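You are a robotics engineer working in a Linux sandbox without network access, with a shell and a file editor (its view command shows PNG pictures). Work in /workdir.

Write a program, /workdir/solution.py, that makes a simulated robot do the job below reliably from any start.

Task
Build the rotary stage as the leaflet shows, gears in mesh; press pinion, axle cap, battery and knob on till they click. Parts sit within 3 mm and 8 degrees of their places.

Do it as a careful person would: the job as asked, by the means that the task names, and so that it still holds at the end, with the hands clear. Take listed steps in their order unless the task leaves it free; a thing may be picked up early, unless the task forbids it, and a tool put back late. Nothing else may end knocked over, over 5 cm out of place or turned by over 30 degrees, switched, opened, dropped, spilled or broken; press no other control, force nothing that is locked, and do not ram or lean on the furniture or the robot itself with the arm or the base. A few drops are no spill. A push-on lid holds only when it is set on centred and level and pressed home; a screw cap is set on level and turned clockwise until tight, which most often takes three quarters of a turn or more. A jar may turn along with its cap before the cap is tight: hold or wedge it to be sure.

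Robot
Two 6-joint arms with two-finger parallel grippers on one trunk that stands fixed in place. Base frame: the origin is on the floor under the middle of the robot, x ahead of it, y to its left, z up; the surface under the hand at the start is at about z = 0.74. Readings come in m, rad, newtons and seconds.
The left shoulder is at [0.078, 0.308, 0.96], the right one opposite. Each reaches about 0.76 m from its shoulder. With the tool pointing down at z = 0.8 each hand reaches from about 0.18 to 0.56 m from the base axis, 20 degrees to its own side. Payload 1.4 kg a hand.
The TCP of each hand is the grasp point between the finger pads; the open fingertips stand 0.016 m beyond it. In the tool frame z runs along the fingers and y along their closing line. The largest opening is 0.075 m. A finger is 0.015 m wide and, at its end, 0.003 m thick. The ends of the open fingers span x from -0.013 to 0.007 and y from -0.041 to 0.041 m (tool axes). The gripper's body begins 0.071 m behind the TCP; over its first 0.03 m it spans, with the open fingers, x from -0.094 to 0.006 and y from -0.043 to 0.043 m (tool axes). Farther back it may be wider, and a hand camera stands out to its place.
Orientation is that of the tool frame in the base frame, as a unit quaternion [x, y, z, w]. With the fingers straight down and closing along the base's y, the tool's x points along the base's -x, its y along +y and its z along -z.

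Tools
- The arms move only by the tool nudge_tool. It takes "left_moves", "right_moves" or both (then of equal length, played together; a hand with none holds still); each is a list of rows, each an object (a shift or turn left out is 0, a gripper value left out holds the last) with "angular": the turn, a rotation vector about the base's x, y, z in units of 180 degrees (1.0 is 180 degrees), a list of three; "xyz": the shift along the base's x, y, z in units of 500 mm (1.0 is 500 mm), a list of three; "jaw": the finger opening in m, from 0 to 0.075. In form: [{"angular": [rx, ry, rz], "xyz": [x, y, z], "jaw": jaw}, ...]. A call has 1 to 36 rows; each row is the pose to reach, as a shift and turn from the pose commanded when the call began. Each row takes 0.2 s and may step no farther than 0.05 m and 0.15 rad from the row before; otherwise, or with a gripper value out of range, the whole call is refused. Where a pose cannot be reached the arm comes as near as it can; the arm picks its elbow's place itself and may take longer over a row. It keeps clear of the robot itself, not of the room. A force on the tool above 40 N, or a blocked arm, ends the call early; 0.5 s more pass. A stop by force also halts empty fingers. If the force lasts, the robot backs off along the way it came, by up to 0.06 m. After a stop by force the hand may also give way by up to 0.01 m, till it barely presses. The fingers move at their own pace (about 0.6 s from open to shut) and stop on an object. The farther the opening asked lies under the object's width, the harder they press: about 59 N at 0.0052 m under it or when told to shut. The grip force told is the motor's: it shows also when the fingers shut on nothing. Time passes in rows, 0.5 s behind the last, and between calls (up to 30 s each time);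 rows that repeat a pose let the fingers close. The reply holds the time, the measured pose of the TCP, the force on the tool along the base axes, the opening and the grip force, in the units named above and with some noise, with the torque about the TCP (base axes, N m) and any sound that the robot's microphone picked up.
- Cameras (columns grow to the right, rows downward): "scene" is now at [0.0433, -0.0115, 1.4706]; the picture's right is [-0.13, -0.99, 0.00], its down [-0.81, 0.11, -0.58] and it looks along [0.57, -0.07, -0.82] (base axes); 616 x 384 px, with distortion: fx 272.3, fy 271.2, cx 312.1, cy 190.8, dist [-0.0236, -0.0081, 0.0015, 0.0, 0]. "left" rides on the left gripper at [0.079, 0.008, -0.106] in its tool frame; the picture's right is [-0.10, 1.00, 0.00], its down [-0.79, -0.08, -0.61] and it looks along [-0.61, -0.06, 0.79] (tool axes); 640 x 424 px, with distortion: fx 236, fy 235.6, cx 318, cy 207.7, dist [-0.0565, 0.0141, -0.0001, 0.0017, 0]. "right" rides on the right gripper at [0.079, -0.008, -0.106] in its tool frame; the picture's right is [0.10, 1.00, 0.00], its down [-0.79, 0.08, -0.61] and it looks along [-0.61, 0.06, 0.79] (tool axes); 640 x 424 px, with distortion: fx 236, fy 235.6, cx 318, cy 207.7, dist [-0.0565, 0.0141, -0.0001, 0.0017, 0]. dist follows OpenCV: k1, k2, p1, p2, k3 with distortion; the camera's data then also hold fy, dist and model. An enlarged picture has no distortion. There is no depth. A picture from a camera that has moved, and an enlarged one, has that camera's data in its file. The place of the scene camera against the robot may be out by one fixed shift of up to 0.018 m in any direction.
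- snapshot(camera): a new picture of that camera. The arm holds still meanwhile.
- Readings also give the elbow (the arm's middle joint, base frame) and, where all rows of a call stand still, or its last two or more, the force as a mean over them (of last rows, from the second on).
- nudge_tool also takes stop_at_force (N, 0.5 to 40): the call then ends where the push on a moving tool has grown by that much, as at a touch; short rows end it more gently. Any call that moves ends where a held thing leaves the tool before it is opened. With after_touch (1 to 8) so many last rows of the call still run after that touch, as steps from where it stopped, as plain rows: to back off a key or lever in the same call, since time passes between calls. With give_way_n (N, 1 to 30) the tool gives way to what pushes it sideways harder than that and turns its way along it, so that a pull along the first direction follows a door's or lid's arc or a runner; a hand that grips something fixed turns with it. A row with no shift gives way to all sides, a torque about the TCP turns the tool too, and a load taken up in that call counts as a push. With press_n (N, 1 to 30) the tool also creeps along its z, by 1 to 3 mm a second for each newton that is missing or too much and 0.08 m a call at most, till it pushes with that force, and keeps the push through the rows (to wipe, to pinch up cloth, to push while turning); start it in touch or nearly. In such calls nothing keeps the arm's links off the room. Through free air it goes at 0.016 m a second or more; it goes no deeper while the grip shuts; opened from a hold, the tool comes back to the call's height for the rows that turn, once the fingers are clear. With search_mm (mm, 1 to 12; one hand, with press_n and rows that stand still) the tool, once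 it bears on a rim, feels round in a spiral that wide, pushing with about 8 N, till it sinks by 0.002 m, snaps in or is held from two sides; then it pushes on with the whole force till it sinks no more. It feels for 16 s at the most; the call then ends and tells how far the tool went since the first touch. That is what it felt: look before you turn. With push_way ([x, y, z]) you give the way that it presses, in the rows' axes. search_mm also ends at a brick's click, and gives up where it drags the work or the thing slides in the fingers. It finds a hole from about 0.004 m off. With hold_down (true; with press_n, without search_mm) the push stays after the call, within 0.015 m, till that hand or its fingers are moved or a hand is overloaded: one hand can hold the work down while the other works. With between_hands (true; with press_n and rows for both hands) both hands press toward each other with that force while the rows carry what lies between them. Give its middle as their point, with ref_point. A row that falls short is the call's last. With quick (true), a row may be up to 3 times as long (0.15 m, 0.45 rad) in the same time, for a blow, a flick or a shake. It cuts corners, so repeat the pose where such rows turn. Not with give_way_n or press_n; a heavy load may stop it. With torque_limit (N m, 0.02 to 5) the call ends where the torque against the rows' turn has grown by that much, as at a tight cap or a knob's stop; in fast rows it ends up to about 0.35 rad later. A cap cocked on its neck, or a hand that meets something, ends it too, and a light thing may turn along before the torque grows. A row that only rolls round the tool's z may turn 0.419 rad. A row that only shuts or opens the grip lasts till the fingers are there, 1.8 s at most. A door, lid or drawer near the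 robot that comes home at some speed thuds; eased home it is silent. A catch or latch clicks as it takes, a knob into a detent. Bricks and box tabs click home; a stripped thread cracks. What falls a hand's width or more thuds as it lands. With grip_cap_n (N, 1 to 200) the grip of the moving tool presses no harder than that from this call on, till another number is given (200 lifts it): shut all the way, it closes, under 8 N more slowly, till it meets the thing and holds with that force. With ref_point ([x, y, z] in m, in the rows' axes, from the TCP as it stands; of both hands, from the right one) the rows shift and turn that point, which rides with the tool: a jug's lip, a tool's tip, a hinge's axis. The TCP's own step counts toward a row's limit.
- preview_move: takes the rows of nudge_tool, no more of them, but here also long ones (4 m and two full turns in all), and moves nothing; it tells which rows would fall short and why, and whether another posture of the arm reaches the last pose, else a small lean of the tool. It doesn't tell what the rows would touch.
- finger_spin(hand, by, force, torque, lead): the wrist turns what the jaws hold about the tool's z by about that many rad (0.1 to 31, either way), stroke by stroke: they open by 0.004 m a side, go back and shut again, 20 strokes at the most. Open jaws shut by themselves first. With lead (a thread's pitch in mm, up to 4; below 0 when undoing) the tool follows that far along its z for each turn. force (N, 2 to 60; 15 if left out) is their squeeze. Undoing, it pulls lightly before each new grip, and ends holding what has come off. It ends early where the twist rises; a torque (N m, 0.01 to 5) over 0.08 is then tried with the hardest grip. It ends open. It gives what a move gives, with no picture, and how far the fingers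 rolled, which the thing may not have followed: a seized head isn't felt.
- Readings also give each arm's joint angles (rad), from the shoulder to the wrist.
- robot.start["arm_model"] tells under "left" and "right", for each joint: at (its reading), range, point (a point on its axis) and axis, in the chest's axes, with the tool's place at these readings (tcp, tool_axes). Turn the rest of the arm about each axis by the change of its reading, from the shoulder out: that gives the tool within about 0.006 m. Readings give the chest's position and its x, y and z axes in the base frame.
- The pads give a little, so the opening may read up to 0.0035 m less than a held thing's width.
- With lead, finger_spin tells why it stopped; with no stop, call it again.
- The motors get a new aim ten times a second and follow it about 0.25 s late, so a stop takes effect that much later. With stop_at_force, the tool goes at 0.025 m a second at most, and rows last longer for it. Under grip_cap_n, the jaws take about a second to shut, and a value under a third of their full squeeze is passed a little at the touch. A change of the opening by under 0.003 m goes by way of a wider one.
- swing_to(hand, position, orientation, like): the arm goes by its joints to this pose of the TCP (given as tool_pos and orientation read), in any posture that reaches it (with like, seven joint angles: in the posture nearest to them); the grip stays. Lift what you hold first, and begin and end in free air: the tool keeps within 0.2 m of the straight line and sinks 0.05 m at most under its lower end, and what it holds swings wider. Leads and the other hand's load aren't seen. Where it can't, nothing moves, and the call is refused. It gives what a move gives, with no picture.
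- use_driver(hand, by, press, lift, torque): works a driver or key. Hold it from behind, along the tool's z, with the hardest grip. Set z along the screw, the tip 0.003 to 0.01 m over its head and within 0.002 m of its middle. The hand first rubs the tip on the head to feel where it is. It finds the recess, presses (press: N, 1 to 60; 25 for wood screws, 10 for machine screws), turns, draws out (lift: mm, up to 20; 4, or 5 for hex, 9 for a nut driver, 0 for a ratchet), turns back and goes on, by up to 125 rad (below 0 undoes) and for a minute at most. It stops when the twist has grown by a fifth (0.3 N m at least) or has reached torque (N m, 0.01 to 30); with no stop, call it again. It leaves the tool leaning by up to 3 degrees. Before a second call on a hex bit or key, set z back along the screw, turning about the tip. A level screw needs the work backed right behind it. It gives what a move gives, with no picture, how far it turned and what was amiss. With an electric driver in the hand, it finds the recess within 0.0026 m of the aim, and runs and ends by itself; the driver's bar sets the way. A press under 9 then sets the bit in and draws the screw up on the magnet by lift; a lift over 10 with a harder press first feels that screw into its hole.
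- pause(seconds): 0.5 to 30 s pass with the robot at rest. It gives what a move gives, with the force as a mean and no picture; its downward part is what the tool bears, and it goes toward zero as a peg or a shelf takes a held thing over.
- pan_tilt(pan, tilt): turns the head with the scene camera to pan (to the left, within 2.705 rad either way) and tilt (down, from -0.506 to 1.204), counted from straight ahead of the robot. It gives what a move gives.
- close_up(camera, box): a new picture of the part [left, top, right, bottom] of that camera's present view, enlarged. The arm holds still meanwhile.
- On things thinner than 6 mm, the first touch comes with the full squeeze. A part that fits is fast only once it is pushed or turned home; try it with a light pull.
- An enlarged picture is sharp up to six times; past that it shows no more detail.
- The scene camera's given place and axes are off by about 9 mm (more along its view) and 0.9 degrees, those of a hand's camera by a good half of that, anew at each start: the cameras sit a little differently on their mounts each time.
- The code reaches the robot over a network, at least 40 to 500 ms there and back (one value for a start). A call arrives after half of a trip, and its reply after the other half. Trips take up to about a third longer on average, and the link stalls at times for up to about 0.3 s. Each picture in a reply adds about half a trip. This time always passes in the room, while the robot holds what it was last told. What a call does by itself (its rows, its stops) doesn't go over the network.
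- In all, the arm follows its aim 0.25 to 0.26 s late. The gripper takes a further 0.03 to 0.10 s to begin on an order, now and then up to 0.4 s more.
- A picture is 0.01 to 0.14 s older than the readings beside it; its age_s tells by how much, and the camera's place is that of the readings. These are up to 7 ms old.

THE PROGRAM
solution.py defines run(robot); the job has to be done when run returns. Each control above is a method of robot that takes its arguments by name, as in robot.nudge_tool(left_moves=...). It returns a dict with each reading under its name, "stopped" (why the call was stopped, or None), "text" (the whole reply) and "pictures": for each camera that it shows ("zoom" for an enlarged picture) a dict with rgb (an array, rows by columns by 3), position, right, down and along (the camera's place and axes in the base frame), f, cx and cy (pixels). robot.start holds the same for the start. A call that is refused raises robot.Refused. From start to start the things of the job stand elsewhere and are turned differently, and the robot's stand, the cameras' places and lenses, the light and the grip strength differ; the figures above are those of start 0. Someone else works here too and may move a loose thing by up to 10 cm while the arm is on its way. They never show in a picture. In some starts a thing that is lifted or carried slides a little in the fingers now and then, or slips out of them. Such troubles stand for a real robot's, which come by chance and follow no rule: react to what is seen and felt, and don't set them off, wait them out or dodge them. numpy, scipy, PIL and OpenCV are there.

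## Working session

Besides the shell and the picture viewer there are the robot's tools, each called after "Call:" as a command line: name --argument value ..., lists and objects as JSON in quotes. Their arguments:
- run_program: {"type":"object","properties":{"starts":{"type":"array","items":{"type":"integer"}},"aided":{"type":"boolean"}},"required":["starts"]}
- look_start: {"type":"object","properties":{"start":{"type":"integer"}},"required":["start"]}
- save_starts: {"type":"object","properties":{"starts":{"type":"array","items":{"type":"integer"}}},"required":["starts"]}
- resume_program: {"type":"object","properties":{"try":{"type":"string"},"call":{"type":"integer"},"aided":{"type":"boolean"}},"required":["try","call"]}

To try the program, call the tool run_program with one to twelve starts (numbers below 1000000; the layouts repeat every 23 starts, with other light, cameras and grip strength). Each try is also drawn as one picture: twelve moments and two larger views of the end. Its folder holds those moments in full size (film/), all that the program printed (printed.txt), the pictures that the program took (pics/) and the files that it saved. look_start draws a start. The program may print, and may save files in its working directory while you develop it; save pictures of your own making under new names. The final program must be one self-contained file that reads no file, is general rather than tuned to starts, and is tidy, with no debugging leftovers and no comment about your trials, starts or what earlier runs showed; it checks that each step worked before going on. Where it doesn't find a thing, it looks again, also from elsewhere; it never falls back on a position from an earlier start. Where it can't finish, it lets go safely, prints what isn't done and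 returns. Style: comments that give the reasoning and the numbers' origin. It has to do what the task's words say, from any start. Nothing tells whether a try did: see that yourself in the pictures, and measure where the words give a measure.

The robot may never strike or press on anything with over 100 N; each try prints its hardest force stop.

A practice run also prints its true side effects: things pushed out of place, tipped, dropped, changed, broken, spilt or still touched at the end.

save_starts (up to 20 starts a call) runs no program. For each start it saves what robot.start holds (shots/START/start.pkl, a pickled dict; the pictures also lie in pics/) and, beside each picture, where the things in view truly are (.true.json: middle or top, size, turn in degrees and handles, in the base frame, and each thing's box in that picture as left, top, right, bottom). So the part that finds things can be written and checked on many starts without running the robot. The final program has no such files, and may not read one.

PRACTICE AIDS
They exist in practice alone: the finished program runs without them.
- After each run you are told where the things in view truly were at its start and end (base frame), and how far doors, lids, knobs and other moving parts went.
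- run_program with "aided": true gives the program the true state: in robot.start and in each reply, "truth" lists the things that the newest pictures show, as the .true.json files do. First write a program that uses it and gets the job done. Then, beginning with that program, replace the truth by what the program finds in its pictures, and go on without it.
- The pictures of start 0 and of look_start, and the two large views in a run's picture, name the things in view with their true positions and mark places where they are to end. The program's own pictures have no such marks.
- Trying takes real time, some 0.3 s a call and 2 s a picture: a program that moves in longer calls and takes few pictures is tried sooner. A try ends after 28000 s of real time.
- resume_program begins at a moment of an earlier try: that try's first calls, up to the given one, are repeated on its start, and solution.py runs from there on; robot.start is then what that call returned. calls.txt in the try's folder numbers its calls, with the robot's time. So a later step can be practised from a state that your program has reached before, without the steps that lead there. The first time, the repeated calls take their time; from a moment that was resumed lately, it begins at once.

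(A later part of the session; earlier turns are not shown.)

```bash
cd /workdir; cat src/f_scene.py
```

```text
# ---------------------------------------------------------------- finding things on the table

HUES = {"red": (-20, 12), "orange": (12, 30), "yellow": (30, 70), "green": (90, 170), "blue": (205, 250)}


def silhouette(view, solids, frame):
    mask = np.zeros(view.size[::-1], np.uint8)
    for solid in solids:
        pixels = view.pixels(carry(inverse(view.camera) @ frame, solid.corners))
        cv2.fillConvexPoly(mask, cv2.convexHull(np.round(16 * np.clip(pixels, -4e3, 4e3)).astype(np.int32)), 1, shift=4)
    return mask


class Paints:
    """Which pixels of a view have which of the kit's colours, and which have changed since a view before.

    The grey table serves as white.
    """

    def __init__(self, view, before=None):
        self.view = view
        table = np.stack([*np.meshgrid(*np.linspace(NEAR, FAR, 60).T), np.full((60, 60), TABLE)], -1)
        pixels = view.pixels(carry(inverse(view.camera), table[np.abs(table[..., :2]).max(-1) > 110]))
        pixels = pixels[view.holds(pixels, 0)]
        grey = np.median(view.colours(pixels[None])[0] if len(pixels) else view.rgb[0], 0)
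        hue, depth, light = cv2.split(cv2.cvtColor(view.rgb / np.maximum(grey, 1), cv2.COLOR_RGB2HSV))
        self.masks = {name: (np.abs(wrap(hue - (low + high) / 2)) < (high - low) / 2) * np.clip(depth / 0.15 - 1.5, 0, 1)
                      for name, (low, high) in HUES.items()}
        # Black plastic is under 0.7 as light as the table, shadows mostly over it. Print is up to 6 mm high.
        self.scale = view.f / np.linalg.norm(self.on_plane(view.size / 2, 0) - view.camera[:3, 3])
        dark = ((depth < 0.4) * np.clip((0.72 - light) / 0.16, 0, 1)).astype(np.float32)
        gap = np.ones((2 * round(3 * self.scale) + 1,) * 2)
        self.masks[DARK] = cv2.morphologyEx(dark, cv2.MORPH_CLOSE, gap)
        self.changed = np.zeros_like(dark)
        if before is not None and np.array_equal(before.camera, view.camera):
            # Grain and soft shadows change a pixel by under 6 %.
            ratio = np.log((cv2.GaussianBlur(view.rgb, (0, 0), 1) + 10) / (cv2.GaussianBlur(before.rgb, (0, 0), 1) + 10))
            self.changed = cv2.morphologyEx(np.clip(np.abs(ratio - np.median(ratio)).max(-1) / 0.06 - 1, 0, 1), cv2.MORPH_CLOSE, gap)

    def free(self, things):
        mask = np.ones(self.view.size[::-1], np.float32)
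        for solids, frame in things:
            mask[cv2.dilate(silhouette(self.view, solids, frame), np.ones((3, 3))) > 0] = 0
        return mask

    def changes(self, kind, things):
        """Yields (score, pose) for each changed patch that could be a fallen part of this kind.

        That finds one which lies on top of another part, and a motor that hides its collar.
        """
        mask = self.changed * self.free(thing for thing in things if thing[0] is kind.solids)
        mask = mask * (1 if kind.name == "motor" else self.masks[kind.paint]) > 0.5
        _, _, patches, centres = cv2.connectedComponentsWithStats(mask.astype(np.uint8))
        for area, centre in zip(patches[1:, cv2.CC_STAT_AREA], centres[1:]):
            middle = self.on_plane(centre, kind.level + kind.middle[2])
            if area > (kind.size * self.scale) ** 2 / 3 and on_table(middle):
                yield 0.6, pose(middle - kind.middle)

    def matches(self, kind, postures, things):
        """Yields (score, pose) wherever one of the postures fills its silhouette and no more with the
        kind's paint. The silhouettes of the things already known count neither for nor against.
        """
        view, free = self.view, self.free(things)
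        mask = (self.masks[kind.paint] * free).astype(np.float32)
        corners = np.vstack([solid.corners for solid in kind.painted])
        middle, size = corners.mean(0), self.scale * np.sqrt(np.prod(np.sort(np.ptp(corners, axis=0))[1:]))
        blobs = cv2.GaussianBlur(mask, (0, 0), size / 4) - cv2.GaussianBlur(mask, (0, 0), size / 2)
        peaks = np.argwhere((blobs > 0.06) & (blobs == cv2.dilate(blobs, np.ones((int(size / 4) * 2 + 1,) * 2))))
        for pixel, posture in itertools.product(peaks[:, ::-1], postures):
            inner = carry(posture, middle)
            frame = pose(self.on_plane(pixel, inner[2]) - inner) @ posture
            if not on_table(frame[:3, 3]):
                continue
            inside = silhouette(view, kind.painted, frame)
            ring = cv2.dilate(inside, np.ones((2 * int(3 * self.scale) + 3,) * 2))
            x, y, width, height = cv2.boundingRect(ring)
            reach = int(max(width, height) / 3)
            box = np.s_[y:y + height + 2 * reach, x:x + width + 2 * reach]
            if min(x, y) == 0 or np.any((x + width, y + height) >= view.size):
                continue

            def share(shape):
                shape = shape[y:y + height, x:x + width].astype(np.float32)
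                painted, counted = (cv2.matchTemplate(np.pad(image, reach)[box], shape, cv2.TM_CCORR) for image in (mask, free))
                return painted / (0.75 * counted + 0.25 * shape.sum())

            _, score, _, best = cv2.minMaxLoc(share(inside) - share(ring - inside))
            yield score, pose(self.on_plane(pixel + best - reach, inner[2]) - inner) @ posture

    def on_plane(self, pixel, height):
        return in_line(self.view.camera, carry(self.view.camera, self.view.rays(pixel)), height)


def around(view, things, place):
    """What may hide a place from a view, in the camera's frame."""
    return view.blind + [(solids, inverse(view.camera) @ frame) for solids, frame in [(BASE, np.eye(4)), *things]
                         if np.linalg.norm(frame[:2, 3] - place[:2]) < 200]


def marked(view, kind, frame, others):
    """1 if a part's label or bore shows where it should, -1 if that face is blank, 0 if it is out of sight."""
    if kind.mark is None:
        return 0
    local = inverse(view.camera) @ frame
    points = carry(local, kind.mark)
    if abs(unit(local[:3, 3]) @ local[:3, 2]) < 0.25 or hidden(points, [(kind.solids, local), *others]).mean() > 0.3:
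        return 0
    # Beyond an even slope of its shading, a blank face varies by under 10 % and a marked one by over 25 %.
    light, plane = view.colours(view.pixels(points)[None], 0.7)[0].max(-1), np.c_[kind.mark[:, :2], np.ones(len(points))]
    rest = light - plane @ np.linalg.lstsq(plane, light, rcond=None)[0]
    DEV['mark'] = np.ptp(np.percentile(rest, (5, 95))) / np.percentile(light, 95)  #DBG
    return 1 if np.ptp(np.percentile(rest, (5, 95))) > 0.2 * np.percentile(light, 95) else -1


def fit_part(view, kind, frames, others, reach, mark=0.0, free=False):
    """The best fit of a part within reach (mm) of any of the poses, as (score, pose).

    The score is the share of its outline that is found, give or take mark for its label or bore. The part
    slides and turns on what it lies on; if free, it may also lean on something or lie on top of it.
    """
    back, results = inverse(view.camera), [(0.0, frames[0])]
    height, tilt = (10, 12) if free else (view.height_doubt, 0.4)
    yaw = 15 if len(frames) > 1 else 1.5  # a single pose is one whose turn is known
    weights = doubt((30, 30, height), (tilt, tilt, yaw if kind.period or 5 < lean(frames[0]) < 175 else 0.1), back[:3, :3])
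    # Sliding a large part near the camera changes its size in the picture, by 4 mm at most between trials.
    away = frames[0][:3, 3] - view.camera[:3, 3]
    count = int(kind.size * reach / np.linalg.norm(away) / 4)
    trials = [back @ pose(unit(away * (1, 1, 0)) * reach * k / (count + 1)) @ frame for frame in frames for k in range(-count, count + 1)]
    reaches = [wide for wide in (8, 5) if wide < min(reach, kind.size / 8)] + [3, 2, 1.2, 0.7]
    for slid, trial in sweep(view, kind.solids, trials, reach, others, 1.5, keep=4):
        was = carry(view.camera @ trial, kind.middle)
        middle = view.likeliest(carry(view.camera @ slid, kind.middle), was, np.r_[[reach / (count + 1)] * 2, view.height_doubt])
        prior = back @ pose(middle - was) @ view.camera @ trial
        fit = Fit([view], kind.solids, prior, weights, carry(back, middle), reaches, others, step=1.0)
        if fit.found > 20:
            frame = view.camera @ fit.frame
            results.append((fit.share + (mark and fit.share > 0.65 and mark * marked(view, kind, frame, others)), frame))
    return max(results, key=by_score)


def turns_of(kind, frame, span):
    """The pose in all turns about the upright that look different, within a span of degrees."""
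    span = min(span, kind.period if abs(frame[2, 2]) > 0.9 else 360)
    return [turned(frame, UP * yaw, carry(frame, kind.middle))
            for yaw in (np.arange(-span / 2, span / 2, min(9, span / 6)) if span else [0])]


def levels(kind, camera, point, things=()):
    """The heights of what a part may be lying on that a camera sees in line with a point."""
    found = [TABLE] if np.abs(in_line(camera, point, TABLE + kind.middle[2])[:2]).max() > 95 else []
    for (solid, *_), frame in [(BASE, np.eye(4)), *things]:
        place = carry(inverse(frame), in_line(camera, point, frame[2, 3] + solid.z1 + kind.middle[2]) - kind.middle)
        if solid.radius > 20 and lean(frame) < 3 and solid.distance(place[None])[0] < 8:
            found.append(frame[2, 3] + solid.z1)
    return [kind.level, *(level + HUB for level in [kind.level, *found])] if kind.name == "platter" else found or [0.0]


def gaps(points, things):
    """How far each point is from the base or the nearest of the things."""
    return np.min([solid.distance(carry(inverse(frame), points))
                   for solids, frame in [(BASE, np.eye(4)), *things] for solid in solids], 0)


def fit_standing(view, kind, frame, level, things, reach):
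    """Like fit_part, for an upright part on a level. At the wrong level, its size draws the fit off that."""
    middle = carry(frame, kind.middle)
    frame = pose(in_line(view.camera, middle, level + kind.middle[2]) - middle) @ frame
    # The battery's paint has already told its turn.
    score, found = fit_part(view, kind, turns_of(kind, frame, 36 if kind.name == "battery" else 180), around(view, things, middle), reach)
    return score - abs(found[2, 3] - level) / 50, found


def fit_fallen(view, kind, frame, things, reach):
    """Like fit_part, for a part near a pose that may have come to rest in any way at all.

    One picture tells little of depth, so the likelier cases get a lead: a part that fell onto its seat over
    one that lies flat, and that over one that leans. In a tie, the pose given holds. A part can't lie
    within another thing, nor lean where there is nothing to lean on.
    """
    middle, skin = carry(frame, kind.middle), kind.corners[::1 + len(kind.corners) // 60]
    others, core = around(view, things, middle), np.linspace(skin, kind.middle, 9)[2:7].reshape(-1, 3)
    heights = levels(kind, view.camera, middle, things)
    if kind.paint == DARK and max(heights) > 0:
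        kind = kind.in_shade()

    def moved(posture):
        inner = carry(posture, kind.middle)
        return pose(in_line(view.camera, middle, inner[2]) - inner) @ posture

    def lying(frames, lead=0.0):
        score, found = fit_part(view, kind, frames, others, reach, mark=0.2)
        return score + lead - 0.3 * (np.mean(gaps(carry(found, core), things) == 0) > 0.01), found

    def leaning(frame, pivot):
        tilts = [(0, 0), *itertools.product((12, 24, 36), range(0, 360, 30))]
        frames = [turned(frame, tilt * toward(way), carry(frame, pivot)) for tilt, way in tilts]
        score, found = fit_part(view, kind, frames, others, 5, mark=0.2, free=True)
        return score - 0.1, found

    results = [lying(turns_of(kind, frame, 36), 0.03)]
    for rest, level in itertools.product(kind.rests, heights):
        results.append(lying([moved(upright(0, 0, level, yaw) @ rest) for yaw in kind.yaws(rest, 12)]))
    results += [leaning(found, kind.middle) for _, found in sorted(results, key=by_score)[-2:]
                if gaps(carry(found, skin), things).min() < 5]
    for name, seat in STEPS:
        if name == kind.name and np.linalg.norm((moved(seat) - seat)[:3, 3]) < reach + 8:
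            score, found = fit_part(view, kind, turns_of(kind, seat, 36), others, 4, mark=0.2)
            results += [(score + 0.1 * (score > 0.7 and np.linalg.norm((found - seat)[:2, 3]) < 3), found), leaning(seat, -5 * UP)]
    note("   postures", [(round(float(score), 2), round(lean(found))) for score, found in results])  #DBG
    return max(results, key=by_score)


def settled(kind, frame):
    """A pose that is within 4 degrees of a posture of rest is laid exactly in it."""
    turn = min((levelling(frame[:3, :3] @ rest[2, :3]) for rest in kind.rests), key=np.linalg.norm)
    return turned(frame, turn, carry(frame, kind.middle)) if np.linalg.norm(turn) < 4 else frame


def spot(kind, paints, things, look=None):
    """The pose of a part of this kind that is not among the things, or None.

    Its paint shows where to look; of those places, the one at which its edges fit best is taken. The
    part is taken to stand as it was laid out, unless there is a means to look at each place closely.
    """
    postures = [upright(0, 0, kind.level, yaw) @ rest for rest in kind.rests[:None if look else 1]
                for yaw in (kind.yaws(rest, 30 if look else 15) if kind.name == "battery" or 30 < lean(rest) < 150 else [0])]
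    matches = [(*match, paint.view) for paint in paints for match in paint.matches(kind, postures, things)]
    matches += [(*match, paint.view) for paint in paints if look for match in paint.changes(kind, things)]
    tried, best = [], (1.0 if look else 1.15, None)
    for fill, frame, view in sorted(matches, key=by_score, reverse=True):
        middle, reach = carry(frame, kind.middle), 4 + kind.size / 4
        if fill < (0.25 if look else 0.35) or fill + 0.9 < best[0] or len(tried) > 5:
            break
        if all(np.linalg.norm(middle - other) > max(12, kind.size / 2) for other in tried):
            tried.append(middle)
            if look:
                view = look(middle, kind.size + 2 * reach)
                score, frame = fit_fallen(view, kind, frame, things, reach)
            else:
                score, frame = max((fit_standing(view, kind, frame, level, things, reach)
                                    for level in levels(kind, view.camera, middle)), key=by_score)
            if score > 0.6 and fill + score > best[0]:
                best = fill + score, settled(kind, frame)
    return best[1]


class Head:
    """The scene camera. Its pose is taken from the base, so what it finds comes out in the base's frame."""

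    def __init__(self, link):
        self.link, self.camera, self.robot_frame = link, None, None

    def look(self, points, margin):
        view = self.link.picture("scene", self.camera, np.atleast_2d(points), margin)
        view.camera, view.height_doubt = self.camera, 0.7
        return view

    def bright_squares(self, view):
        """Guesses at the base's pose in the robot's frame: 200 mm squares that are lighter on all sides."""
        grid, guesses = np.arange(-130, 131) * 5.0, []
        for yaw in range(0, 90, 5):
            plane = upright(500, 0, BENCH - TABLE, yaw)
            points = carry(plane, np.stack([*np.meshgrid(grid, grid), np.zeros((len(grid),) * 2)], -1))
            pixels = view.pixels(carry(inverse(view.camera), points))
            light = np.log(view.colours(pixels).min(-1) + 10) * view.holds(pixels, 0)
            # Strips 160 x 15 mm, centred 10 mm within and 15 mm beyond each side.
            sides = [np.roll(strip, 18 * way, axis) - np.roll(strip, 23 * way, axis) for way in (1, -1)
                     for axis, strip in enumerate((cv2.blur(light, (33, 3)), cv2.blur(light, (3, 33))))]
            score = np.min(sides, 0) * (np.hypot(points[..., 0] - 500, points[..., 1]) < 480)
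            best = np.unravel_index(score.argmax(), score.shape)
            guesses.append((score[best], upright(*points[best], yaw)))
        guesses.sort(key=lambda guess: -guess[0])
        return [frame for k, (_, frame) in enumerate(guesses)
                if all(np.linalg.norm(frame[:3, 3] - other[:3, 3]) > 60 for _, other in guesses[:k])][:6]

    def find_base(self, things):
        """Finds the base, turning the head if need be, and from it the poses of camera and robot."""
        if self.camera is not None:
            prior = inverse(self.camera)
            fit = Fit([self.look(np.zeros(3), 135)], BASE, prior, doubt(1, 0.2), prior[:3, 3], (2, 1.5),
                      [(solids, prior @ frame) for solids, frame in things])
            if fit.share > 0.7 and np.linalg.norm(fit.frame[:3, 3] - prior[:3, 3]) < 1.5:
                return
        pan, tilt = self.link.reply["head pan, tilt"]
        for look in ((pan, tilt), (0.0, 1.0), (0.5, 0.9), (-0.5, 0.9)):
            if look != (pan, tilt):
                self.link.act("pan_tilt", pan=look[0], tilt=look[1])
            whole = self.link.enlarge("scene", np.zeros(2), math.inf)
            for guess in self.bright_squares(whole):
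                view = self.link.picture("scene", whole.camera, guess[None, :3, 3], 135)
                fits = []
                for quarter in range(0, 360, 90):
                    prior = inverse(view.camera) @ guess @ upright(0, 0, 0, quarter)
                    others = [(solids, prior @ frame) for solids, frame in things]
                    begin, _ = sweep(view, BASE, [prior @ upright(0, 0, 0, yaw) for yaw in (-4, -2, 0, 2, 4)], 15, others)[0]
                    weights = doubt(20, (1.5, 1.5, 5), prior[:3, :3])
                    fits.append(Fit([view], BASE, prior, weights, prior[:3, 3], (6, 4, 2, 1.5), others, begin))
                fit = max(fits, key=lambda fit: fit.share)
                note("base", [round(float(fit.share), 2) for fit in fits])  #DBG
                if fit.share > 0.65:
                    base = view.camera @ fit.frame
                    self.camera = inverse(fit.frame)
                    self.robot_frame = inverse(upright(*base[:3, 3], heading(base[:3, 0])))
                    return
        raise Trouble("the base is nowhere to be seen")

    def tiles(self):
        """Four pictures that together show this job's stretch of the table."""
        size = (FAR - NEAR) / 2
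        return [self.look([(*xy, TABLE) for xy in oblong(*size, at)], 45) for at in oblong(*size, (NEAR + FAR) / 2)]
```

```bash
cd /workdir; sed -n 1,270p src/g_task.py
```

```text
# ---------------------------------------------------------------- the job

SQUEEZE = 8.0  # asking for this much under a part's width gives the full grip
TRIES = 14  # for each part; setting a fallen battery upright alone takes three, a long push as many

# Large parts are sought first, so that small ones of the same colour aren't seen in them.
SEARCH_ORDER = ("platter", "gear", "battery", "idler", "pinion", "post", "post", "post", "knob", "bush", "cap", "motor")
MATES = {"idler": "pinion", "gear": "idler"}


def above(part, grip, gap):
    """The tool's pose straight over a grip, with the fingertips that far above the part."""
    tool = part.frame @ grip
    return raised(tool, part.top + gap - carry(tool, TIP)[2])


def on_seat(part, seat):
    """Whether a part that the head has found sits on a seat. From there, 1.8 mm aside looks like 2.5 mm up."""
    off = inverse(seat) @ part.frame
    square = part.kind.period != 180 or abs(wrap(heading(off[:3, 0]), 180)) < 6
    return square and lean(off) < 4 and np.linalg.norm(off[:3, 3]) < 1.8


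class Job:
    def __init__(self, robot):
        self.link = Link(robot)
        self.head, self.hands = Head(self.link), [Hand(self.link, side) for side in SHOULDERS]
        self.parts, self.taught, self.parked, self.robot_frame = [], set(), set(), None
        self.block = None  # on which the platter was laid out
        self.failed = []  # (hand, tool pose) wherever the present step went wrong
        self.before = None  # the head's pictures from when the present step began
        self.unsure = set()  # the kinds of which a part may no longer stand as it was laid out

    def things(self, but=None):
        return [(part.kind.solids, part.frame) for part in self.parts if part is not but]

    def loose(self, name):
        return [part for part in self.parts if part.kind.name == name and not part.seated]

    # Getting about

    def cruise(self, hand, goal):
        """A height of the TCP at which camera and load pass 20 mm over everything, at either end.

        A load is given 9 mm more, for it may slide in the fingers. Unseen parts are taken to be lower
        than the base's highest pin.
        """
        points = gripper_points(40)
        if hand.part:
            points = np.vstack([points, carry(hand.held, hand.part.kind.corners)])
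        lowest = min((points @ tool[2, :3]).min() for tool in (hand.tool, goal)) - 9 * bool(hand.part) - hand.dangle
        return max(*(solid.z1 for solid in BASE), *(part.top for part in self.parts if part is not hand.part)) + 20 - lowest

    def travel(self, hand, goal, jaw=None):
        for other in self.hands:
            if other is not hand:
                self.park(other)
        self.parked.discard(hand)
        hand.travel(goal, self.cruise(hand, goal), jaw)

    def park(self, hand):
        """Swings a hand out to its own side, high up, out of the other's way and the head's view."""
        if hand not in self.parked:
            outward = 55 if hand.side == "left" else -55
            goal = hand.shoulder @ pose(290 * toward(outward) + 40 * UP, tool_turn(outward, 10))
            hand.travel(goal, self.cruise(hand, goal))
            self.parked.add(hand)

    def teach(self, hand):
        """Shows a hand the base from four postures, from which it learns how its joints are off."""
        bearing, sightings = heading(-hand.shoulder[:3, 3]), 0
        for yaw, tilt, height, before in ((0, 15, 170, 60), (45, 30, 130, 40), (-10, 45, 130, 120), (-45, 0, 130, 10)):
            goal = pose(UP * height - before * toward(bearing + yaw), tool_turn(bearing + yaw, tilt))
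            self.travel(hand, hand.within_reach(goal, 35), jaw=75)
            if not yaw:
                hand.find_fingers()
            sightings += hand.find_base(hand.look([(*xy, 0) for xy in oblong(200, 200)], 25), self.parts, np.zeros(3))
        note(hand.side, "taught", sightings, hand.state[:18], "mount", hand.mount[:3, 3] - hand.given_mount[:3, 3])  #DBG
        if sightings < 2:
            raise Trouble(f"the {hand.side} camera doesn't find the base")
        self.taught.add(hand)

    # Finding

    def survey(self):
        """Finds the base and every loose part anew, since someone may have moved them."""
        for hand in self.hands:
            self.park(hand)
        self.head.find_base(self.things())
        if self.robot_frame is None or np.linalg.norm((self.head.robot_frame - self.robot_frame)[:2, 3]) > 10:
            self.robot_frame, self.taught = self.head.robot_frame, set()
            for hand in self.hands:
                hand.stand(self.robot_frame)
        self.parts = [part for part in self.parts if part.seated]
        tiles = self.head.tiles()
        self.before = self.before or tiles
        self.search([Paints(*views) for views in zip(tiles, self.before)], self.head.look)
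        for hand in self.hands:
            if hand not in self.taught:
                self.teach(hand)

    def search(self, paints, look):
        """Seeks all parts that are not yet known; look gives a closer picture."""
        wanted = list(SEARCH_ORDER)
        for part in self.parts:
            wanted.remove(part.kind.name)
        for name in wanted:
            frame = None if name in self.unsure else spot(KINDS[name], paints, self.things())
            if frame is None:
                self.unsure.add(name)
                frame = spot(KINDS[name], paints, self.things(), look)
            if frame is not None:
                self.parts.append(Part(KINDS[name], frame))
            else:  #DBG
                note("  not found:", name)  #DBG
        survey_note(self)  #DBG

    def scout(self, name):
        """Looks over the table with the hands' cameras for a part that the head doesn't see."""
        for hand, aside in itertools.product(self.hands, (0, 35, -35)):
            if self.loose(name):
                return
            bearing = heading(-hand.shoulder[:3, 3]) + aside
            place = (hand.shoulder[:3, 3] + 500 * toward(bearing)) * (1, 1, 0) + 150 * UP
            self.travel(hand, hand.within_reach(pose(place, tool_turn(bearing, 10)), 30), jaw=75)
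            self.search([Paints(hand.look(carry(hand.tool, TIP), 500))], hand.look)
        if not self.loose(name):
            raise Trouble(f"the {name} is nowhere to be seen")

    def locate(self, hand, part, reach, fallen=False):
        """Finds a part anew with the hand's camera, within reach (mm) of where it was thought to be."""
        kind = part.kind
        view = hand.look(part.middle, kind.size + reach + 4)
        if fallen:
            score, found = fit_fallen(view, kind, part.frame, self.things(part), reach)
        else:
            trials, others = turns_of(kind, part.frame, 36 * (reach > 10)), around(view, self.things(part), part.middle)
            score, found = fit_part(view, kind, trials, others, reach)
            if score < 0.85 and kind.paint == DARK:
                score, found = max((score + 0.05, found), fit_part(view, kind.in_shade(), trials, others, reach), key=by_score)
        note("  locate", kind.name, f"{score:.2f}", "moved", carry(found, kind.middle) - part.middle, "yaw", round(heading(found[:3, 0]), 1), "lean", round(lean(found)))  #DBG
        if score < 0.55:
            raise Trouble(f"the {hand.side} camera doesn't show the {kind.name} where it was")
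        part.frame = settled(kind, found)

    # Picking

    def plan(self, part, seat):
        things = [(BASE, np.eye(4)), (DECK, self.robot_frame), *self.things(part)]
        if part.kind.name == "platter":
            if self.block is None or part.frame[2, 3] > TABLE + BLOCK - 4:
                self.block = [Solid(circle(64, part.middle[:2]), TABLE, TABLE + BLOCK)]  # it is 90 mm square
            things.append((self.block, np.eye(4)))
        DEV.setdefault('plans', []).append((DEV['n'], part.kind.name, seat, [(h.shoulder, h.state.copy()) for h in self.hands], [(p.kind.name, p.frame, p is part) for p in self.parts], self.robot_frame, [(h.side, t) for h, t in self.failed]))  #DBG
        return Planner(self.hands, part, things, self.failed).first_move(seat)

    def hover(self, part, move, fallen=False):
        """Brings the hand over a part for a move, and finds the part from there."""
        if move.cost >= IMPOSSIBLE:
            raise Trouble(f"no hand can get at the {part.kind.name}")
        hand = move.hand
        note(part.kind.name, hand.side, f"tilt {180 - lean(part.frame @ move.grip):.0f} width {move.width} cost {move.cost:.1f} goal", *((move.goal[:3, 3], "lean", round(lean(move.goal))) if move.width else (move.goal, "grip", move.grip[:3,3])), "angles", hand.angles_for(part.frame @ move.grip))  #DBG
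        self.travel(hand, hand.within_reach(above(part, move.grip, 30)), move.width and move.width + PICK_ROOM + 10)
        self.locate(hand, part, 25, fallen)

    def approach(self, part, seat, move):
        """Hovers over a part. The move is planned anew if it may have fallen, or proves too far out for it."""
        if part.kind.name in self.unsure:
            middle = part.middle
            self.hover(part, move, fallen=True)
            # The hand tells best how it lies; where it lies among the other things, the head tells better.
            heights = np.array(levels(part.kind, self.head.camera, middle, self.things(part)))
            afloat = min(carry(part.frame, part.kind.corners)[:, 2].min() - heights, key=abs)
            middle = in_line(self.head.camera, middle, part.middle[2] - afloat * (afloat < 8))
            part.frame = pose(middle - part.middle) @ part.frame
            move = self.plan(part, seat)
        self.hover(part, move)
        if move.hand.angles_for(part.frame @ move.grip)[2] < LEAST_BEND + 5:
            move = self.plan(part, seat)
            self.hover(part, move)
        return move

    def close_in(self, hand, part, grip, jaw, height_slack=2.0):
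        """Steers the fingers to a grip by the hand's pictures of the part.

        They may be off most along their closing line, since the pads centre the part. Joints with
        friction don't follow very small corrections, so more is let pass each time.
        """
        hand.move(*(hand.within_reach(above(part, grip, gap)) for gap in (18, 6)), jaw=jaw)
        self.locate(hand, part, 7)
        for slack in (1, 1.2, 1.6):
            goal = part.frame @ grip
            if hand.lower_to(goal):
                raise Trouble(f"the fingers met something on their way to the {part.kind.name}")
            self.locate(hand, part, 7)
            miss = (part.frame @ grip - hand.tool)[:3, 3] @ spin(UP * heading(goal[:3, 1]))
            note("  miss", miss, "push", hand.push)  #DBG
            if np.all(np.abs(miss) < slack * np.array([3.2, 2.4, height_slack])):
                return
        raise Trouble(f"the {hand.side} arm falls short of the {part.kind.name}")

    def pick(self, part, move):
        hand = move.hand
        self.close_in(hand, part, move.grip, move.width + PICK_ROOM)
        hand.set_jaw(move.width - SQUEEZE)
        # The pads push the part to their middle and square it with themselves.
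        held, meant, middle = inverse(hand.tool) @ part.frame, move.grip[:3, :3].T, part.kind.middle
        turn = spin(spin_of(held[:3, :3] @ meant.T) * (0, 1, 0)) @ meant
        hand.part, hand.held, hand.width = part, pose(carry(held, middle) * (1, 0, 1) - turn @ middle, turn), move.width
        note("  gripped", round(hand.opening, 1), hand.told("finger_force"))  #DBG
        hand.check_grip()
        hand.shift(25 * UP, stride=10)
        hand.check_grip()

    def pick_by_rim(self, part, move):
        """Slides the fingers over the platter's rim. As it is lifted, it swings into line with the pads."""
        hand = move.hand
        self.close_in(hand, part, move.grip @ pose(-30 * UP), move.width + PICK_ROOM, height_slack=2.5)
        hand.move(part.frame @ move.grip, stride=8)
        note("  at rim", hand.told("ft_force"), (hand.tool - part.frame @ move.grip)[:3, 3])  #DBG
        hand.set_jaw(0)
        note("  gripped", round(hand.opening, 1), hand.told("ft_force"))  #DBG
        hand.part, hand.held, hand.width = part, inverse(move.grip), part.kind.height
        # Its far half bears on the block meanwhile, so the rim has to rise on an arc or the block is drawn along.
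        goal = part.frame @ move.grip
        hand.move(*(pose(rise * UP + out * toward(heading(goal[:3, 2]))) @ goal for rise, out in ((35, 6), (hand.dangle, 20))), stride=8)
        note("  lifted", round(hand.opening, 1), hand.told("ft_force"))  #DBG
        hand.check_grip()

    def drag(self, part, move):
        """Pushes a part nearer with the shut fingers, going on for the 6 to 10 mm by which they fall behind."""
        hand, way, length = move.hand, unit(move.goal), np.linalg.norm(move.goal)
        if part.kind.name == "gear":
            self.close_in(hand, part, raised(move.grip, 10), 0, height_slack=5)
            goal = pose((length + 10) * way) @ hand.tool
            hand.touch_down()
            goal[2, 3] = hand.tool[2, 3]
            hand.move(hand.tool, goal, stride=4, press_n=4, push_way=[0, 0, -1])
        else:
            # A round part soon rolls off the fingers, so it only gets a short stroke.
            self.close_in(hand, part, move.grip, 0, height_slack=4)
            length = length if part.kind.name == "battery" else min(length, 45)
            hand.move(pose((length + 6) * way) @ part.frame @ move.grip, stride=5)
        note("  dragged", hand.told("ft_force"))  #DBG
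        hand.shift(UP * (30 + 3 * max(0, hand.push)), stride=10)

    # Fitting

    def sight(self, hand, seat, learn):
        """The held part's pose in the base's frame, and whether a picture bears it out."""
        hand.check_grip()
        if hand.part.kind.name == "platter":
            return self.sight_from_head(hand)
        view = hand.look([seat[:3, 3], seat[:3, 3] * (1, 1, 0)], 85)
        seen = hand.find_base(view, self.parts, seat[:3, 3], learn)
        return view.camera @ inverse(hand.eye()) @ hand.held, seen

    def sight_from_head(self, hand):
        """The platter hides the base from the hand that holds it, so the head looks in its place."""
        tool, solids = hand.tool, hand.part.kind.solids
        view = self.head.look((tool @ hand.held)[:3, 3], 110)
        back = inverse(view.camera)
        prior, others = back @ tool @ hand.held, [(ARM_END, back @ tool)]
        weights = doubt((6, 6, 1.5), (0.3, 0.3, 1), back[:3, :3])
        for begin, _ in sweep(view, solids, [prior], 10, others, 1.5):
            fit = Fit([view], solids, prior, weights, prior[:3, 3], (3, 2, 1.2), others, begin, 1.0)
            note("  head", round(fit.share, 2), fit.found, (view.camera @ fit.frame - tool @ hand.held)[:3, 3])  #DBG
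            if fit.share > 0.5 and fit.found > 150:
```

```bash
cd /workdir; sed -n 271,520p src/g_task.py; cat dev/tail0.py dev/tail_drop.py
```

```text
                hand.state[hand.LOCAL][3:] += (view.camera @ fit.frame - tool @ hand.held)[:3, 3]
        return hand.tool @ hand.held, True

    def in_mesh(self, kind, seat):
        """A gear's seat, turned by as much as its mate stands off the leaflet's turn, the other way."""
        if kind.name not in MATES:
            return seat
        mate = next(part for part in self.parts if part.kind.name == MATES[kind.name])
        off = wrap(heading(mate.frame[:3, 0]) - heading(dict(STEPS)[mate.kind.name][:3, 0]), mate.kind.period)
        note("  mate off", round(off, 1))  #DBG
        return seat @ upright(0, 0, 0, -off * kind.period / mate.kind.period)

    def insert(self, hand, seat):
        """Lines the part up over its seat and lowers it. Tells whether it went all the way."""
        kind = hand.part.kind

        def aim(height):
            return raised(seat, height) @ inverse(hand.held)

        def off(learn=False):
            now, seen = self.sight(hand, seat, learn)
            note("  at", now[:3, 3] - seat[:3, 3], "turn", spin_of(now[:3, :3] @ seat[:3, :3].T), "F", hand.told("ft_force"), "w", round(hand.opening, 1), "" if seen else "UNSEEN", extra(self.link.reply))  #DBG
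            truth_note(self, hand.part, now)  #DBG
            return now[:3, 3] - seat[:3, 3], seen

        if not off(learn=True)[1]:
            raise Trouble(f"the {hand.side} camera doesn't find the base")
        for gap, enough in ((9, 1.4), (3.5, 1.4), (3.5, 2.2), (3.5, 2.2)):
            if hand.lower_to(aim(kind.entry + gap)):
                return False
            miss, _ = off(learn=hand.push < 4)
            if miss[2] < kind.entry + 7 and np.linalg.norm(miss[:2]) < enough:
                break
        # The arm yields about 1 mm a newton, so a part that lands on the rim bears on it only lightly.
        hand.move(aim(kind.entry - 3.5), stride=3)
        radii = [0, 2.5, 3, 4, 4.5]
        for _ in range(14):
            if self.link.clicked:
                return True
            miss, _ = off()
            # On the rim, the wrist's yielding may take it 7 mm off. Lower down, it has gone beside its seat.
            if np.linalg.norm(miss[:2]) > (9 if miss[2] > kind.entry - 1 else 6) or hand.push > 25:
                break
            if miss[2] < (4 if kind.clicks else 2.2):
                return np.linalg.norm(miss[:2]) < 3.5
            if hand.push < 2.5:
                hand.shift(-UP * (miss[2] + 4 if miss[2] < kind.entry - 2 else 3), stride=4, stop_at_force=12)
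            elif radii:
                self.feel(hand, miss, radii.pop(0))
            else:
                break
        return False

    def feel(self, hand, miss, radius):
        """Slides a part that is caught toward its seat and round it, pushing with about 4 N.

        A harder push would swing the wrist and take the part farther off. Teeth and corners are
        also turned a little to and fro.
        """
        kind, tool = hand.part.kind, hand.tool
        middle, foot = np.r_[-miss[:2], 0.7 * (hand.push - 4)], (tool @ hand.held)[:3, 3]
        twist = kind.period / 4 if kind.name in MATES else 2 * (kind.period == 180)
        ring = [pose(middle + radius * toward(angle)) @ turned(tool, UP * twist * toward(angle)[1], foot)
                for angle in range(0, 361, 36) if radius]
        hand.move(pose(middle) @ tool, *ring, pose(middle) @ tool, stride=3)

    def press(self, hand):
        """Presses down, a few newtons more each time, till the part clicks or the push is 30 N."""
        for _ in range(9):
            if self.link.clicked or hand.push > 30 or hand.shift(-4 * UP, stride=2):
                break
            note("  press", hand.told("ft_force"), extra(self.link.reply))  #DBG
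        hand.ease()

    def tamp(self, hand, part):
        """Presses a part home with the shut fingertips on its top, which can't cock it as a grip may."""
        hand.shift(carry(part.frame, UP * (part.kind.height + 10)) - carry(hand.tool, SHUT_TIP), stride=8, jaw=0)
        hand.touch_down()
        self.press(hand)
        note("  tamped", self.link.clicked, carry(hand.tool, SHUT_TIP) - carry(part.frame, UP * part.kind.height))  #DBG
        hand.shift(25 * UP, stride=10)
        hand.set_jaw(part.kind.grips[0][1] + PICK_ROOM)

    def fit(self, move):
        """Fits the part in hand. A gear whose teeth land on its mate's is tried in other turns."""
        hand, part, self.link.clicked = move.hand, move.hand.part, False
        kind, goal = part.kind, self.in_mesh(part.kind, move.goal)
        for share in (0, 0.2, -0.2, 0.4, -0.4):
            seat = goal @ upright(0, 0, 0, share * kind.period * (kind.name in MATES))
            over = hand.within_reach(raised(seat, kind.entry + 22) @ inverse(hand.held))
            if share:
                hand.shift(UP * (over[2, 3] - hand.tool[2, 3] + hand.push), stride=8)
                hand.move(over, stride=8)
            else:
                self.travel(hand, over)
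            hand.see_load()
            if self.insert(hand, seat) or self.link.clicked:
                break
        else:
            raise Trouble(f"the {kind.name} doesn't go into its seat")
        if kind.clicks:
            self.press(hand)
        self.let_go(hand, seat, RELEASE_ROOM)
        self.check_seat(hand, part)

    def check_seat(self, hand, part):
        """Makes sure that a part sits on its seat, and presses it home if it has yet to click."""
        kind, off = part.kind, self.inspect(hand, part)
        for _ in range(2):
            if kind.clicks and not self.link.clicked and off < 8:
                self.tamp(hand, part)
                off = self.inspect(hand, part)
        # A part that has clicked is fast. Without the click it has to be seen right down on its seat.
        if off > (0.6 if kind.clicks else 2.6) and not (kind.clicks and self.link.clicked):
            raise Trouble(f"the {kind.name} doesn't sit on its seat")
        part.seated = True

    def adopt(self, part, seat):
        """Takes as fitted a part that has slipped onto its seat, or that the hand's camera didn't make out there."""
        place = upright(*seat[:3, 3], heading(part.frame[:3, 0]))
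        if part.kind.clicks and not self.link.clicked:
            move = self.plan(part, seat)
            self.hover(part, move)
            part.frame = place
            self.check_seat(move.hand, part)
        part.frame, part.seated = place, True

    def let_go(self, hand, frame, room):
        hand.ease()
        part, hand.part = hand.part, None
        part.frame = frame
        hand.set_jaw(hand.width + room)
        hand.shift(UP * (part.top + 14 - carry(hand.tool, TIP)[2]), stride=10)

    def inspect(self, hand, part):
        """Gives how far a part just let go of is off its seat, and notes how the gears are turned."""
        seat, off = part.frame, math.inf
        if part.kind.name == "platter":
            self.park(hand)
            view = self.head.look(seat[:3, 3], 110)
        else:
            view = hand.look([seat[:3, 3], seat[:3, 3] * (1, 1, 0)], 85)
            hand.find_base(view, self.parts, seat[:3, 3])
        back = inverse(view.camera)
        for other in self.parts:
            if other is part or (other.seated and other.kind.name in MATES.values()):
                # The seat holds it sideways, so where the picture shows it tells its height.
                kind, prior, others = other.kind, back @ other.frame, around(view, self.things(other), other.middle)
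                weights = doubt((0.25, 0.25, 6), (0.7, 0.7, 8 if kind.period else 0.1), back[:3, :3])
                fit = max((Fit([view], kind.solids, prior, weights, prior[:3, 3], (2.5, 1.5, 0.8), others, back @ begin, 1.0)
                           for begin in turns_of(kind, other.frame, 36 * (kind.period < 180))), key=lambda fit: fit.share)
                found = view.camera @ fit.frame
                note("  inspect", other.kind.name, f"{fit.share:.2f}", fit.found, found[:3, 3] - other.frame[:3, 3], spin_of(found[:3, :3] @ other.frame[:3, :3].T))  #DBG
                truth_note(self, other, other.frame)  #DBG
                if other is part and fit.share > 0.5:
                    off = np.linalg.norm((found - seat)[:3, 3])
                if fit.share > 0.7 and fit.found > 60:
                    other.frame = upright(*other.frame[:3, 3], heading(found[:3, 0]))
        return off

    def set_down(self, hand, goal):
        """Puts the part in hand down; by feel alone, if the camera doesn't show how it is held."""
        self.travel(hand, hand.within_reach(raised(goal, 25 + hand.dangle) @ inverse(hand.held)))
        if hand.dangle:
            return self.lay_down(hand, goal @ inverse(hand.held))
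        try:
            hand.see_load()
            hand.move(raised(goal, 8) @ inverse(hand.held), stride=8)
        except Trouble:
            hand.check_grip()
        hand.touch_down()
        self.let_go(hand, goal, PICK_ROOM)

    def lay_down(self, hand, tool):
        """Rests the hanging platter's far edge on the table, and lets it down on the open lower finger."""
        note("  carried", round(hand.opening, 1), hand.told("ft_force"))  #DBG
        hand.check_grip()
        hand.move(raised(tool, 55), stride=8)
        note("  lowered", round(hand.opening, 1), hand.told("ft_force"))  #DBG
        hand.part = None
        hand.set_jaw(RIM_SPAN + PICK_ROOM)
        hand.move(tool, stride=8)
        note("  laid", round(hand.opening, 1), hand.told("ft_force"))  #DBG
        hand.move(tool @ pose(-60 * UP), stride=8)

    def empty_hands(self):
        """Puts a part that is still held back where it came from, and tells whether there was one."""
        for hand in self.hands:
            try:
                if hand.part:
                    hand.check_grip()
                    self.set_down(hand, hand.part.frame)
                    return True
            except Trouble:
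                hand.part = None
                hand.set_jaw(max(hand.opening, hand.width) + RELEASE_ROOM)
        return False

    def step(self, name, seat):
        """Brings one part to its seat, by way of a drag or a new grip on the table if need be."""
        self.failed, self.before, self.link.clicked, doubts = [], None, False, 0
        for _ in range(TRIES):
            try:
                self.survey()
                self.scout(name)
                # What seems to sit on the seat but twice fails to click there is taken out and fitted anew.
                for part in self.loose(name):
                    if on_seat(part, seat) and doubts < 2:
                        doubts += 1
                        note("ADOPT", name, (part.frame - seat)[:3, 3])  #DBG
                        return self.adopt(part, seat)
                move, part = min(((self.plan(part, seat), part) for part in self.loose(name)), key=lambda choice: choice[0].cost)
                move = self.approach(part, seat, move)
                if not move.width:
                    self.drag(part, move)
                    continue
                if move.width == RIM_SPAN:
                    self.pick_by_rim(part, move)
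                else:
                    self.pick(part, move)
                if move.to_seat:
                    return self.fit(move)
                self.set_down(move.hand, move.goal)
            except Trouble as trouble:
                print(f"{trouble}; looking again")
                note("TROUBLE", trouble, extra(self.link.reply))  #DBG
                self.failed += [(hand, hand.tool) for hand in self.hands if hand not in self.parked]
                if not self.empty_hands():
                    self.unsure.add(name)
        raise Trouble(f"gave up on the {name}")


def run(robot):
    robot = spy(robot)  #DBG
    job, done = Job(robot), 0
    try:
        for name, seat in STEPS:
            job.step(name, seat)
            done += 1
    except Trouble as trouble:
        print(f"{trouble}. Not fitted: {', '.join(name for name, _ in STEPS[done:])}")
    else:
        print("The rotary stage is built.")
    for hand in job.hands:
        try:
            job.park(hand)
        except Trouble as trouble:
            print(trouble)


# ---- development only
import pickle, traceback, time
np.set_printoptions(precision=1, suppress=True, linewidth=200)
NAMES={'roller post':'post','brass bush':'bush','gear motor':'motor','yellow idler gear':'idler','blue drive gear':'gear','stage platter':'platter','red pinion':'pinion','axle cap':'cap','stage battery':'battery','speed knob':'knob'}
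DEV=dict(n=0,log=[],truth={},notes=open('notes.txt','w'),W=None,reply=None)
def note(*a):
    if a!=('',): print(f"[{DEV['n']}]",*a,file=DEV['notes'],flush=True)
def extra(r):
    keys=('t:','left_','right_','chest','head pan','left joints','right joints','stops so far','truth')
    return ' / '.join(l for l in r['text'].split('\n') if l and not l.startswith(keys))[:200]
def true_of(name,at):
    c=[t for t in DEV.get('seen',[]) if NAMES.get(t['name'])==name]
    if c and DEV['W'] is not None:
        return min(c,key=lambda t:np.linalg.norm(carry(DEV['W'],1e3*np.array(t['centre']))-at))
def truth_note(job,part,now):
    t=true_of(part.kind.name,now[:3,3])
    if t:
        p=carry(DEV['W'],1e3*np.array(t['centre']));p[2]=1e3*t['foot_top_z'][0]-752+9*(part.kind.name=='platter')
        note('      truth-est',p-now[:3,3],'tilt',t['tilt'],'yaw',round(wrap(t['yaw']+heading(DEV['W'][:3,0])),1))
def survey_note(job):
    now=[(p.kind.name,p.frame) for p in job.parts if not p.seated];old=DEV.get('old')
    for n,f in now:
        if old is None or min([np.linalg.norm(f[:3,3]-g[:3,3]) for m,g in old if m==n],default=99)>8: note('  survey',n,f[:3,3],'yaw',round(heading(f[:3,0])),'lean',round(lean(f)))
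    DEV['old']=now;dump()
class Spy:
    def __init__(s,robot): s.robot=robot;s.start=robot.start;s.Refused=robot.Refused;DEV['log'].append(('start',{},s.slim(robot.start)))
    def slim(s,r): return {k:({c:{a:b for a,b in p.items() if a!='rgb'} for c,p in v.items()} if k=='pictures' else v) for k,v in r.items() if k!='text'}
    def __getattr__(s,name):
        def call(**k):
            if DEV['n']>DEV.get('cap',800): raise RuntimeError('call cap')
            r=getattr(s.robot,name)(**k);DEV['n']+=1;DEV['log'].append((name,k,s.slim(r)))
            if r.get('pictures') and 'truth' in r: DEV['seen']=r['truth']
            if r.get('heard') or r.get('stopped') or any('out of reach' in key for key in r): note('   !!',name,extra(r))
            return r
        return call
def spy(robot):
    for t in robot.start.get('truth',[]):
        if t['name']=='stage base': DEV['W']=inverse(upright(t['centre'][0]*1e3,t['centre'][1]*1e3,752,t['yaw']))
    return Spy(robot)
_fit=Fit.__init__
def _keep(self,views,solids,prior,weights,pivot,reaches,others=(),begin=None,step=1.5):
    _fit(self,views,solids,prior,weights,pivot,reaches,others,begin,step)
    if hasattr(self,'marks'):
        DEV.setdefault('fits',[]).append(dict(n=getattr(views[0],'n',DEV['n']),frame=self.frame,prior=prior,share=self.share,found=self.found,pts=carry(self.frame,self.marks[:,:3]).astype(np.float32),good=self.good,kind=next((k for k,v in SHAPES.items() if v is solids),'base' if solids[0] is BASE[0] else 'other')))
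Fit.__init__=_keep
_view=View.__init__
def _v(self,p):
    for v in DEV.get('live',[]): DEV['cams'][v.n]=v.camera
    _view(self,p);self.n=DEV['n'];DEV['live']=DEV.get('live',[])[-4:]+[self];DEV.setdefault('cams',{})[self.n]=self.camera
View.__init__=_v
def dump(): pickle.dump(dict(log=DEV['log'],fits=DEV.get('fits',[]),cams={**DEV.get('cams',{}),**{v.n:v.camera for v in DEV.get('live',[])}},W=DEV['W'],plans=DEV.get('plans')),open('log.pkl','wb'))
_run=run
def run(robot):
    try: _run(robot)
    except Exception:
        note(traceback.format_exc());print(traceback.format_exc()[-600:])
    dump()
# drop injection: the parts named are let fall once on the way to the seat; only the steps in ONLY are made
def _run(robot):
    robot=spy(robot);job=Job(robot);DEV['cap']=1600;fit=job.fit;left=dict(DROPS);rng=np.random.default_rng(int(1e4*robot.start['left_tool_pos'][0]))
    def dropping(move):
        hand=move.hand;part=hand.part
        if left.get(part.kind.name) and not job.failed:
            left[part.kind.name]-=1;start=hand.tool;share=rng.uniform(*SHARE)
            goal=raised(move.goal,part.kind.entry+22)@inverse(hand.held)
            mid=goal.copy();mid[:3,3]=start[:3,3]+share*(goal-start)[:3,3];mid[2,3]=job.cruise(hand,goal)
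            hand.travel(hand.within_reach(mid,25),mid[2,3])
            hand.move(hand.within_reach(pose(25*unit((goal-start)[:3,3]*(1,1,0)))@hand.tool,25),stride=12,jaw=hand.width+12)
            note('DROPPED',part.kind.name,round(share,2),(hand.tool@hand.held)[:3,3])
            raise Trouble('dropped')
        return fit(move)
    job.fit=dropping
    for name,seat in STEPS:
        if name in ONLY:
            job.step(name,seat);note('STEP DONE',name)
    print('done')
    for hand in job.hands: job.park(hand)
    job.head.look(np.zeros(3),200)
```

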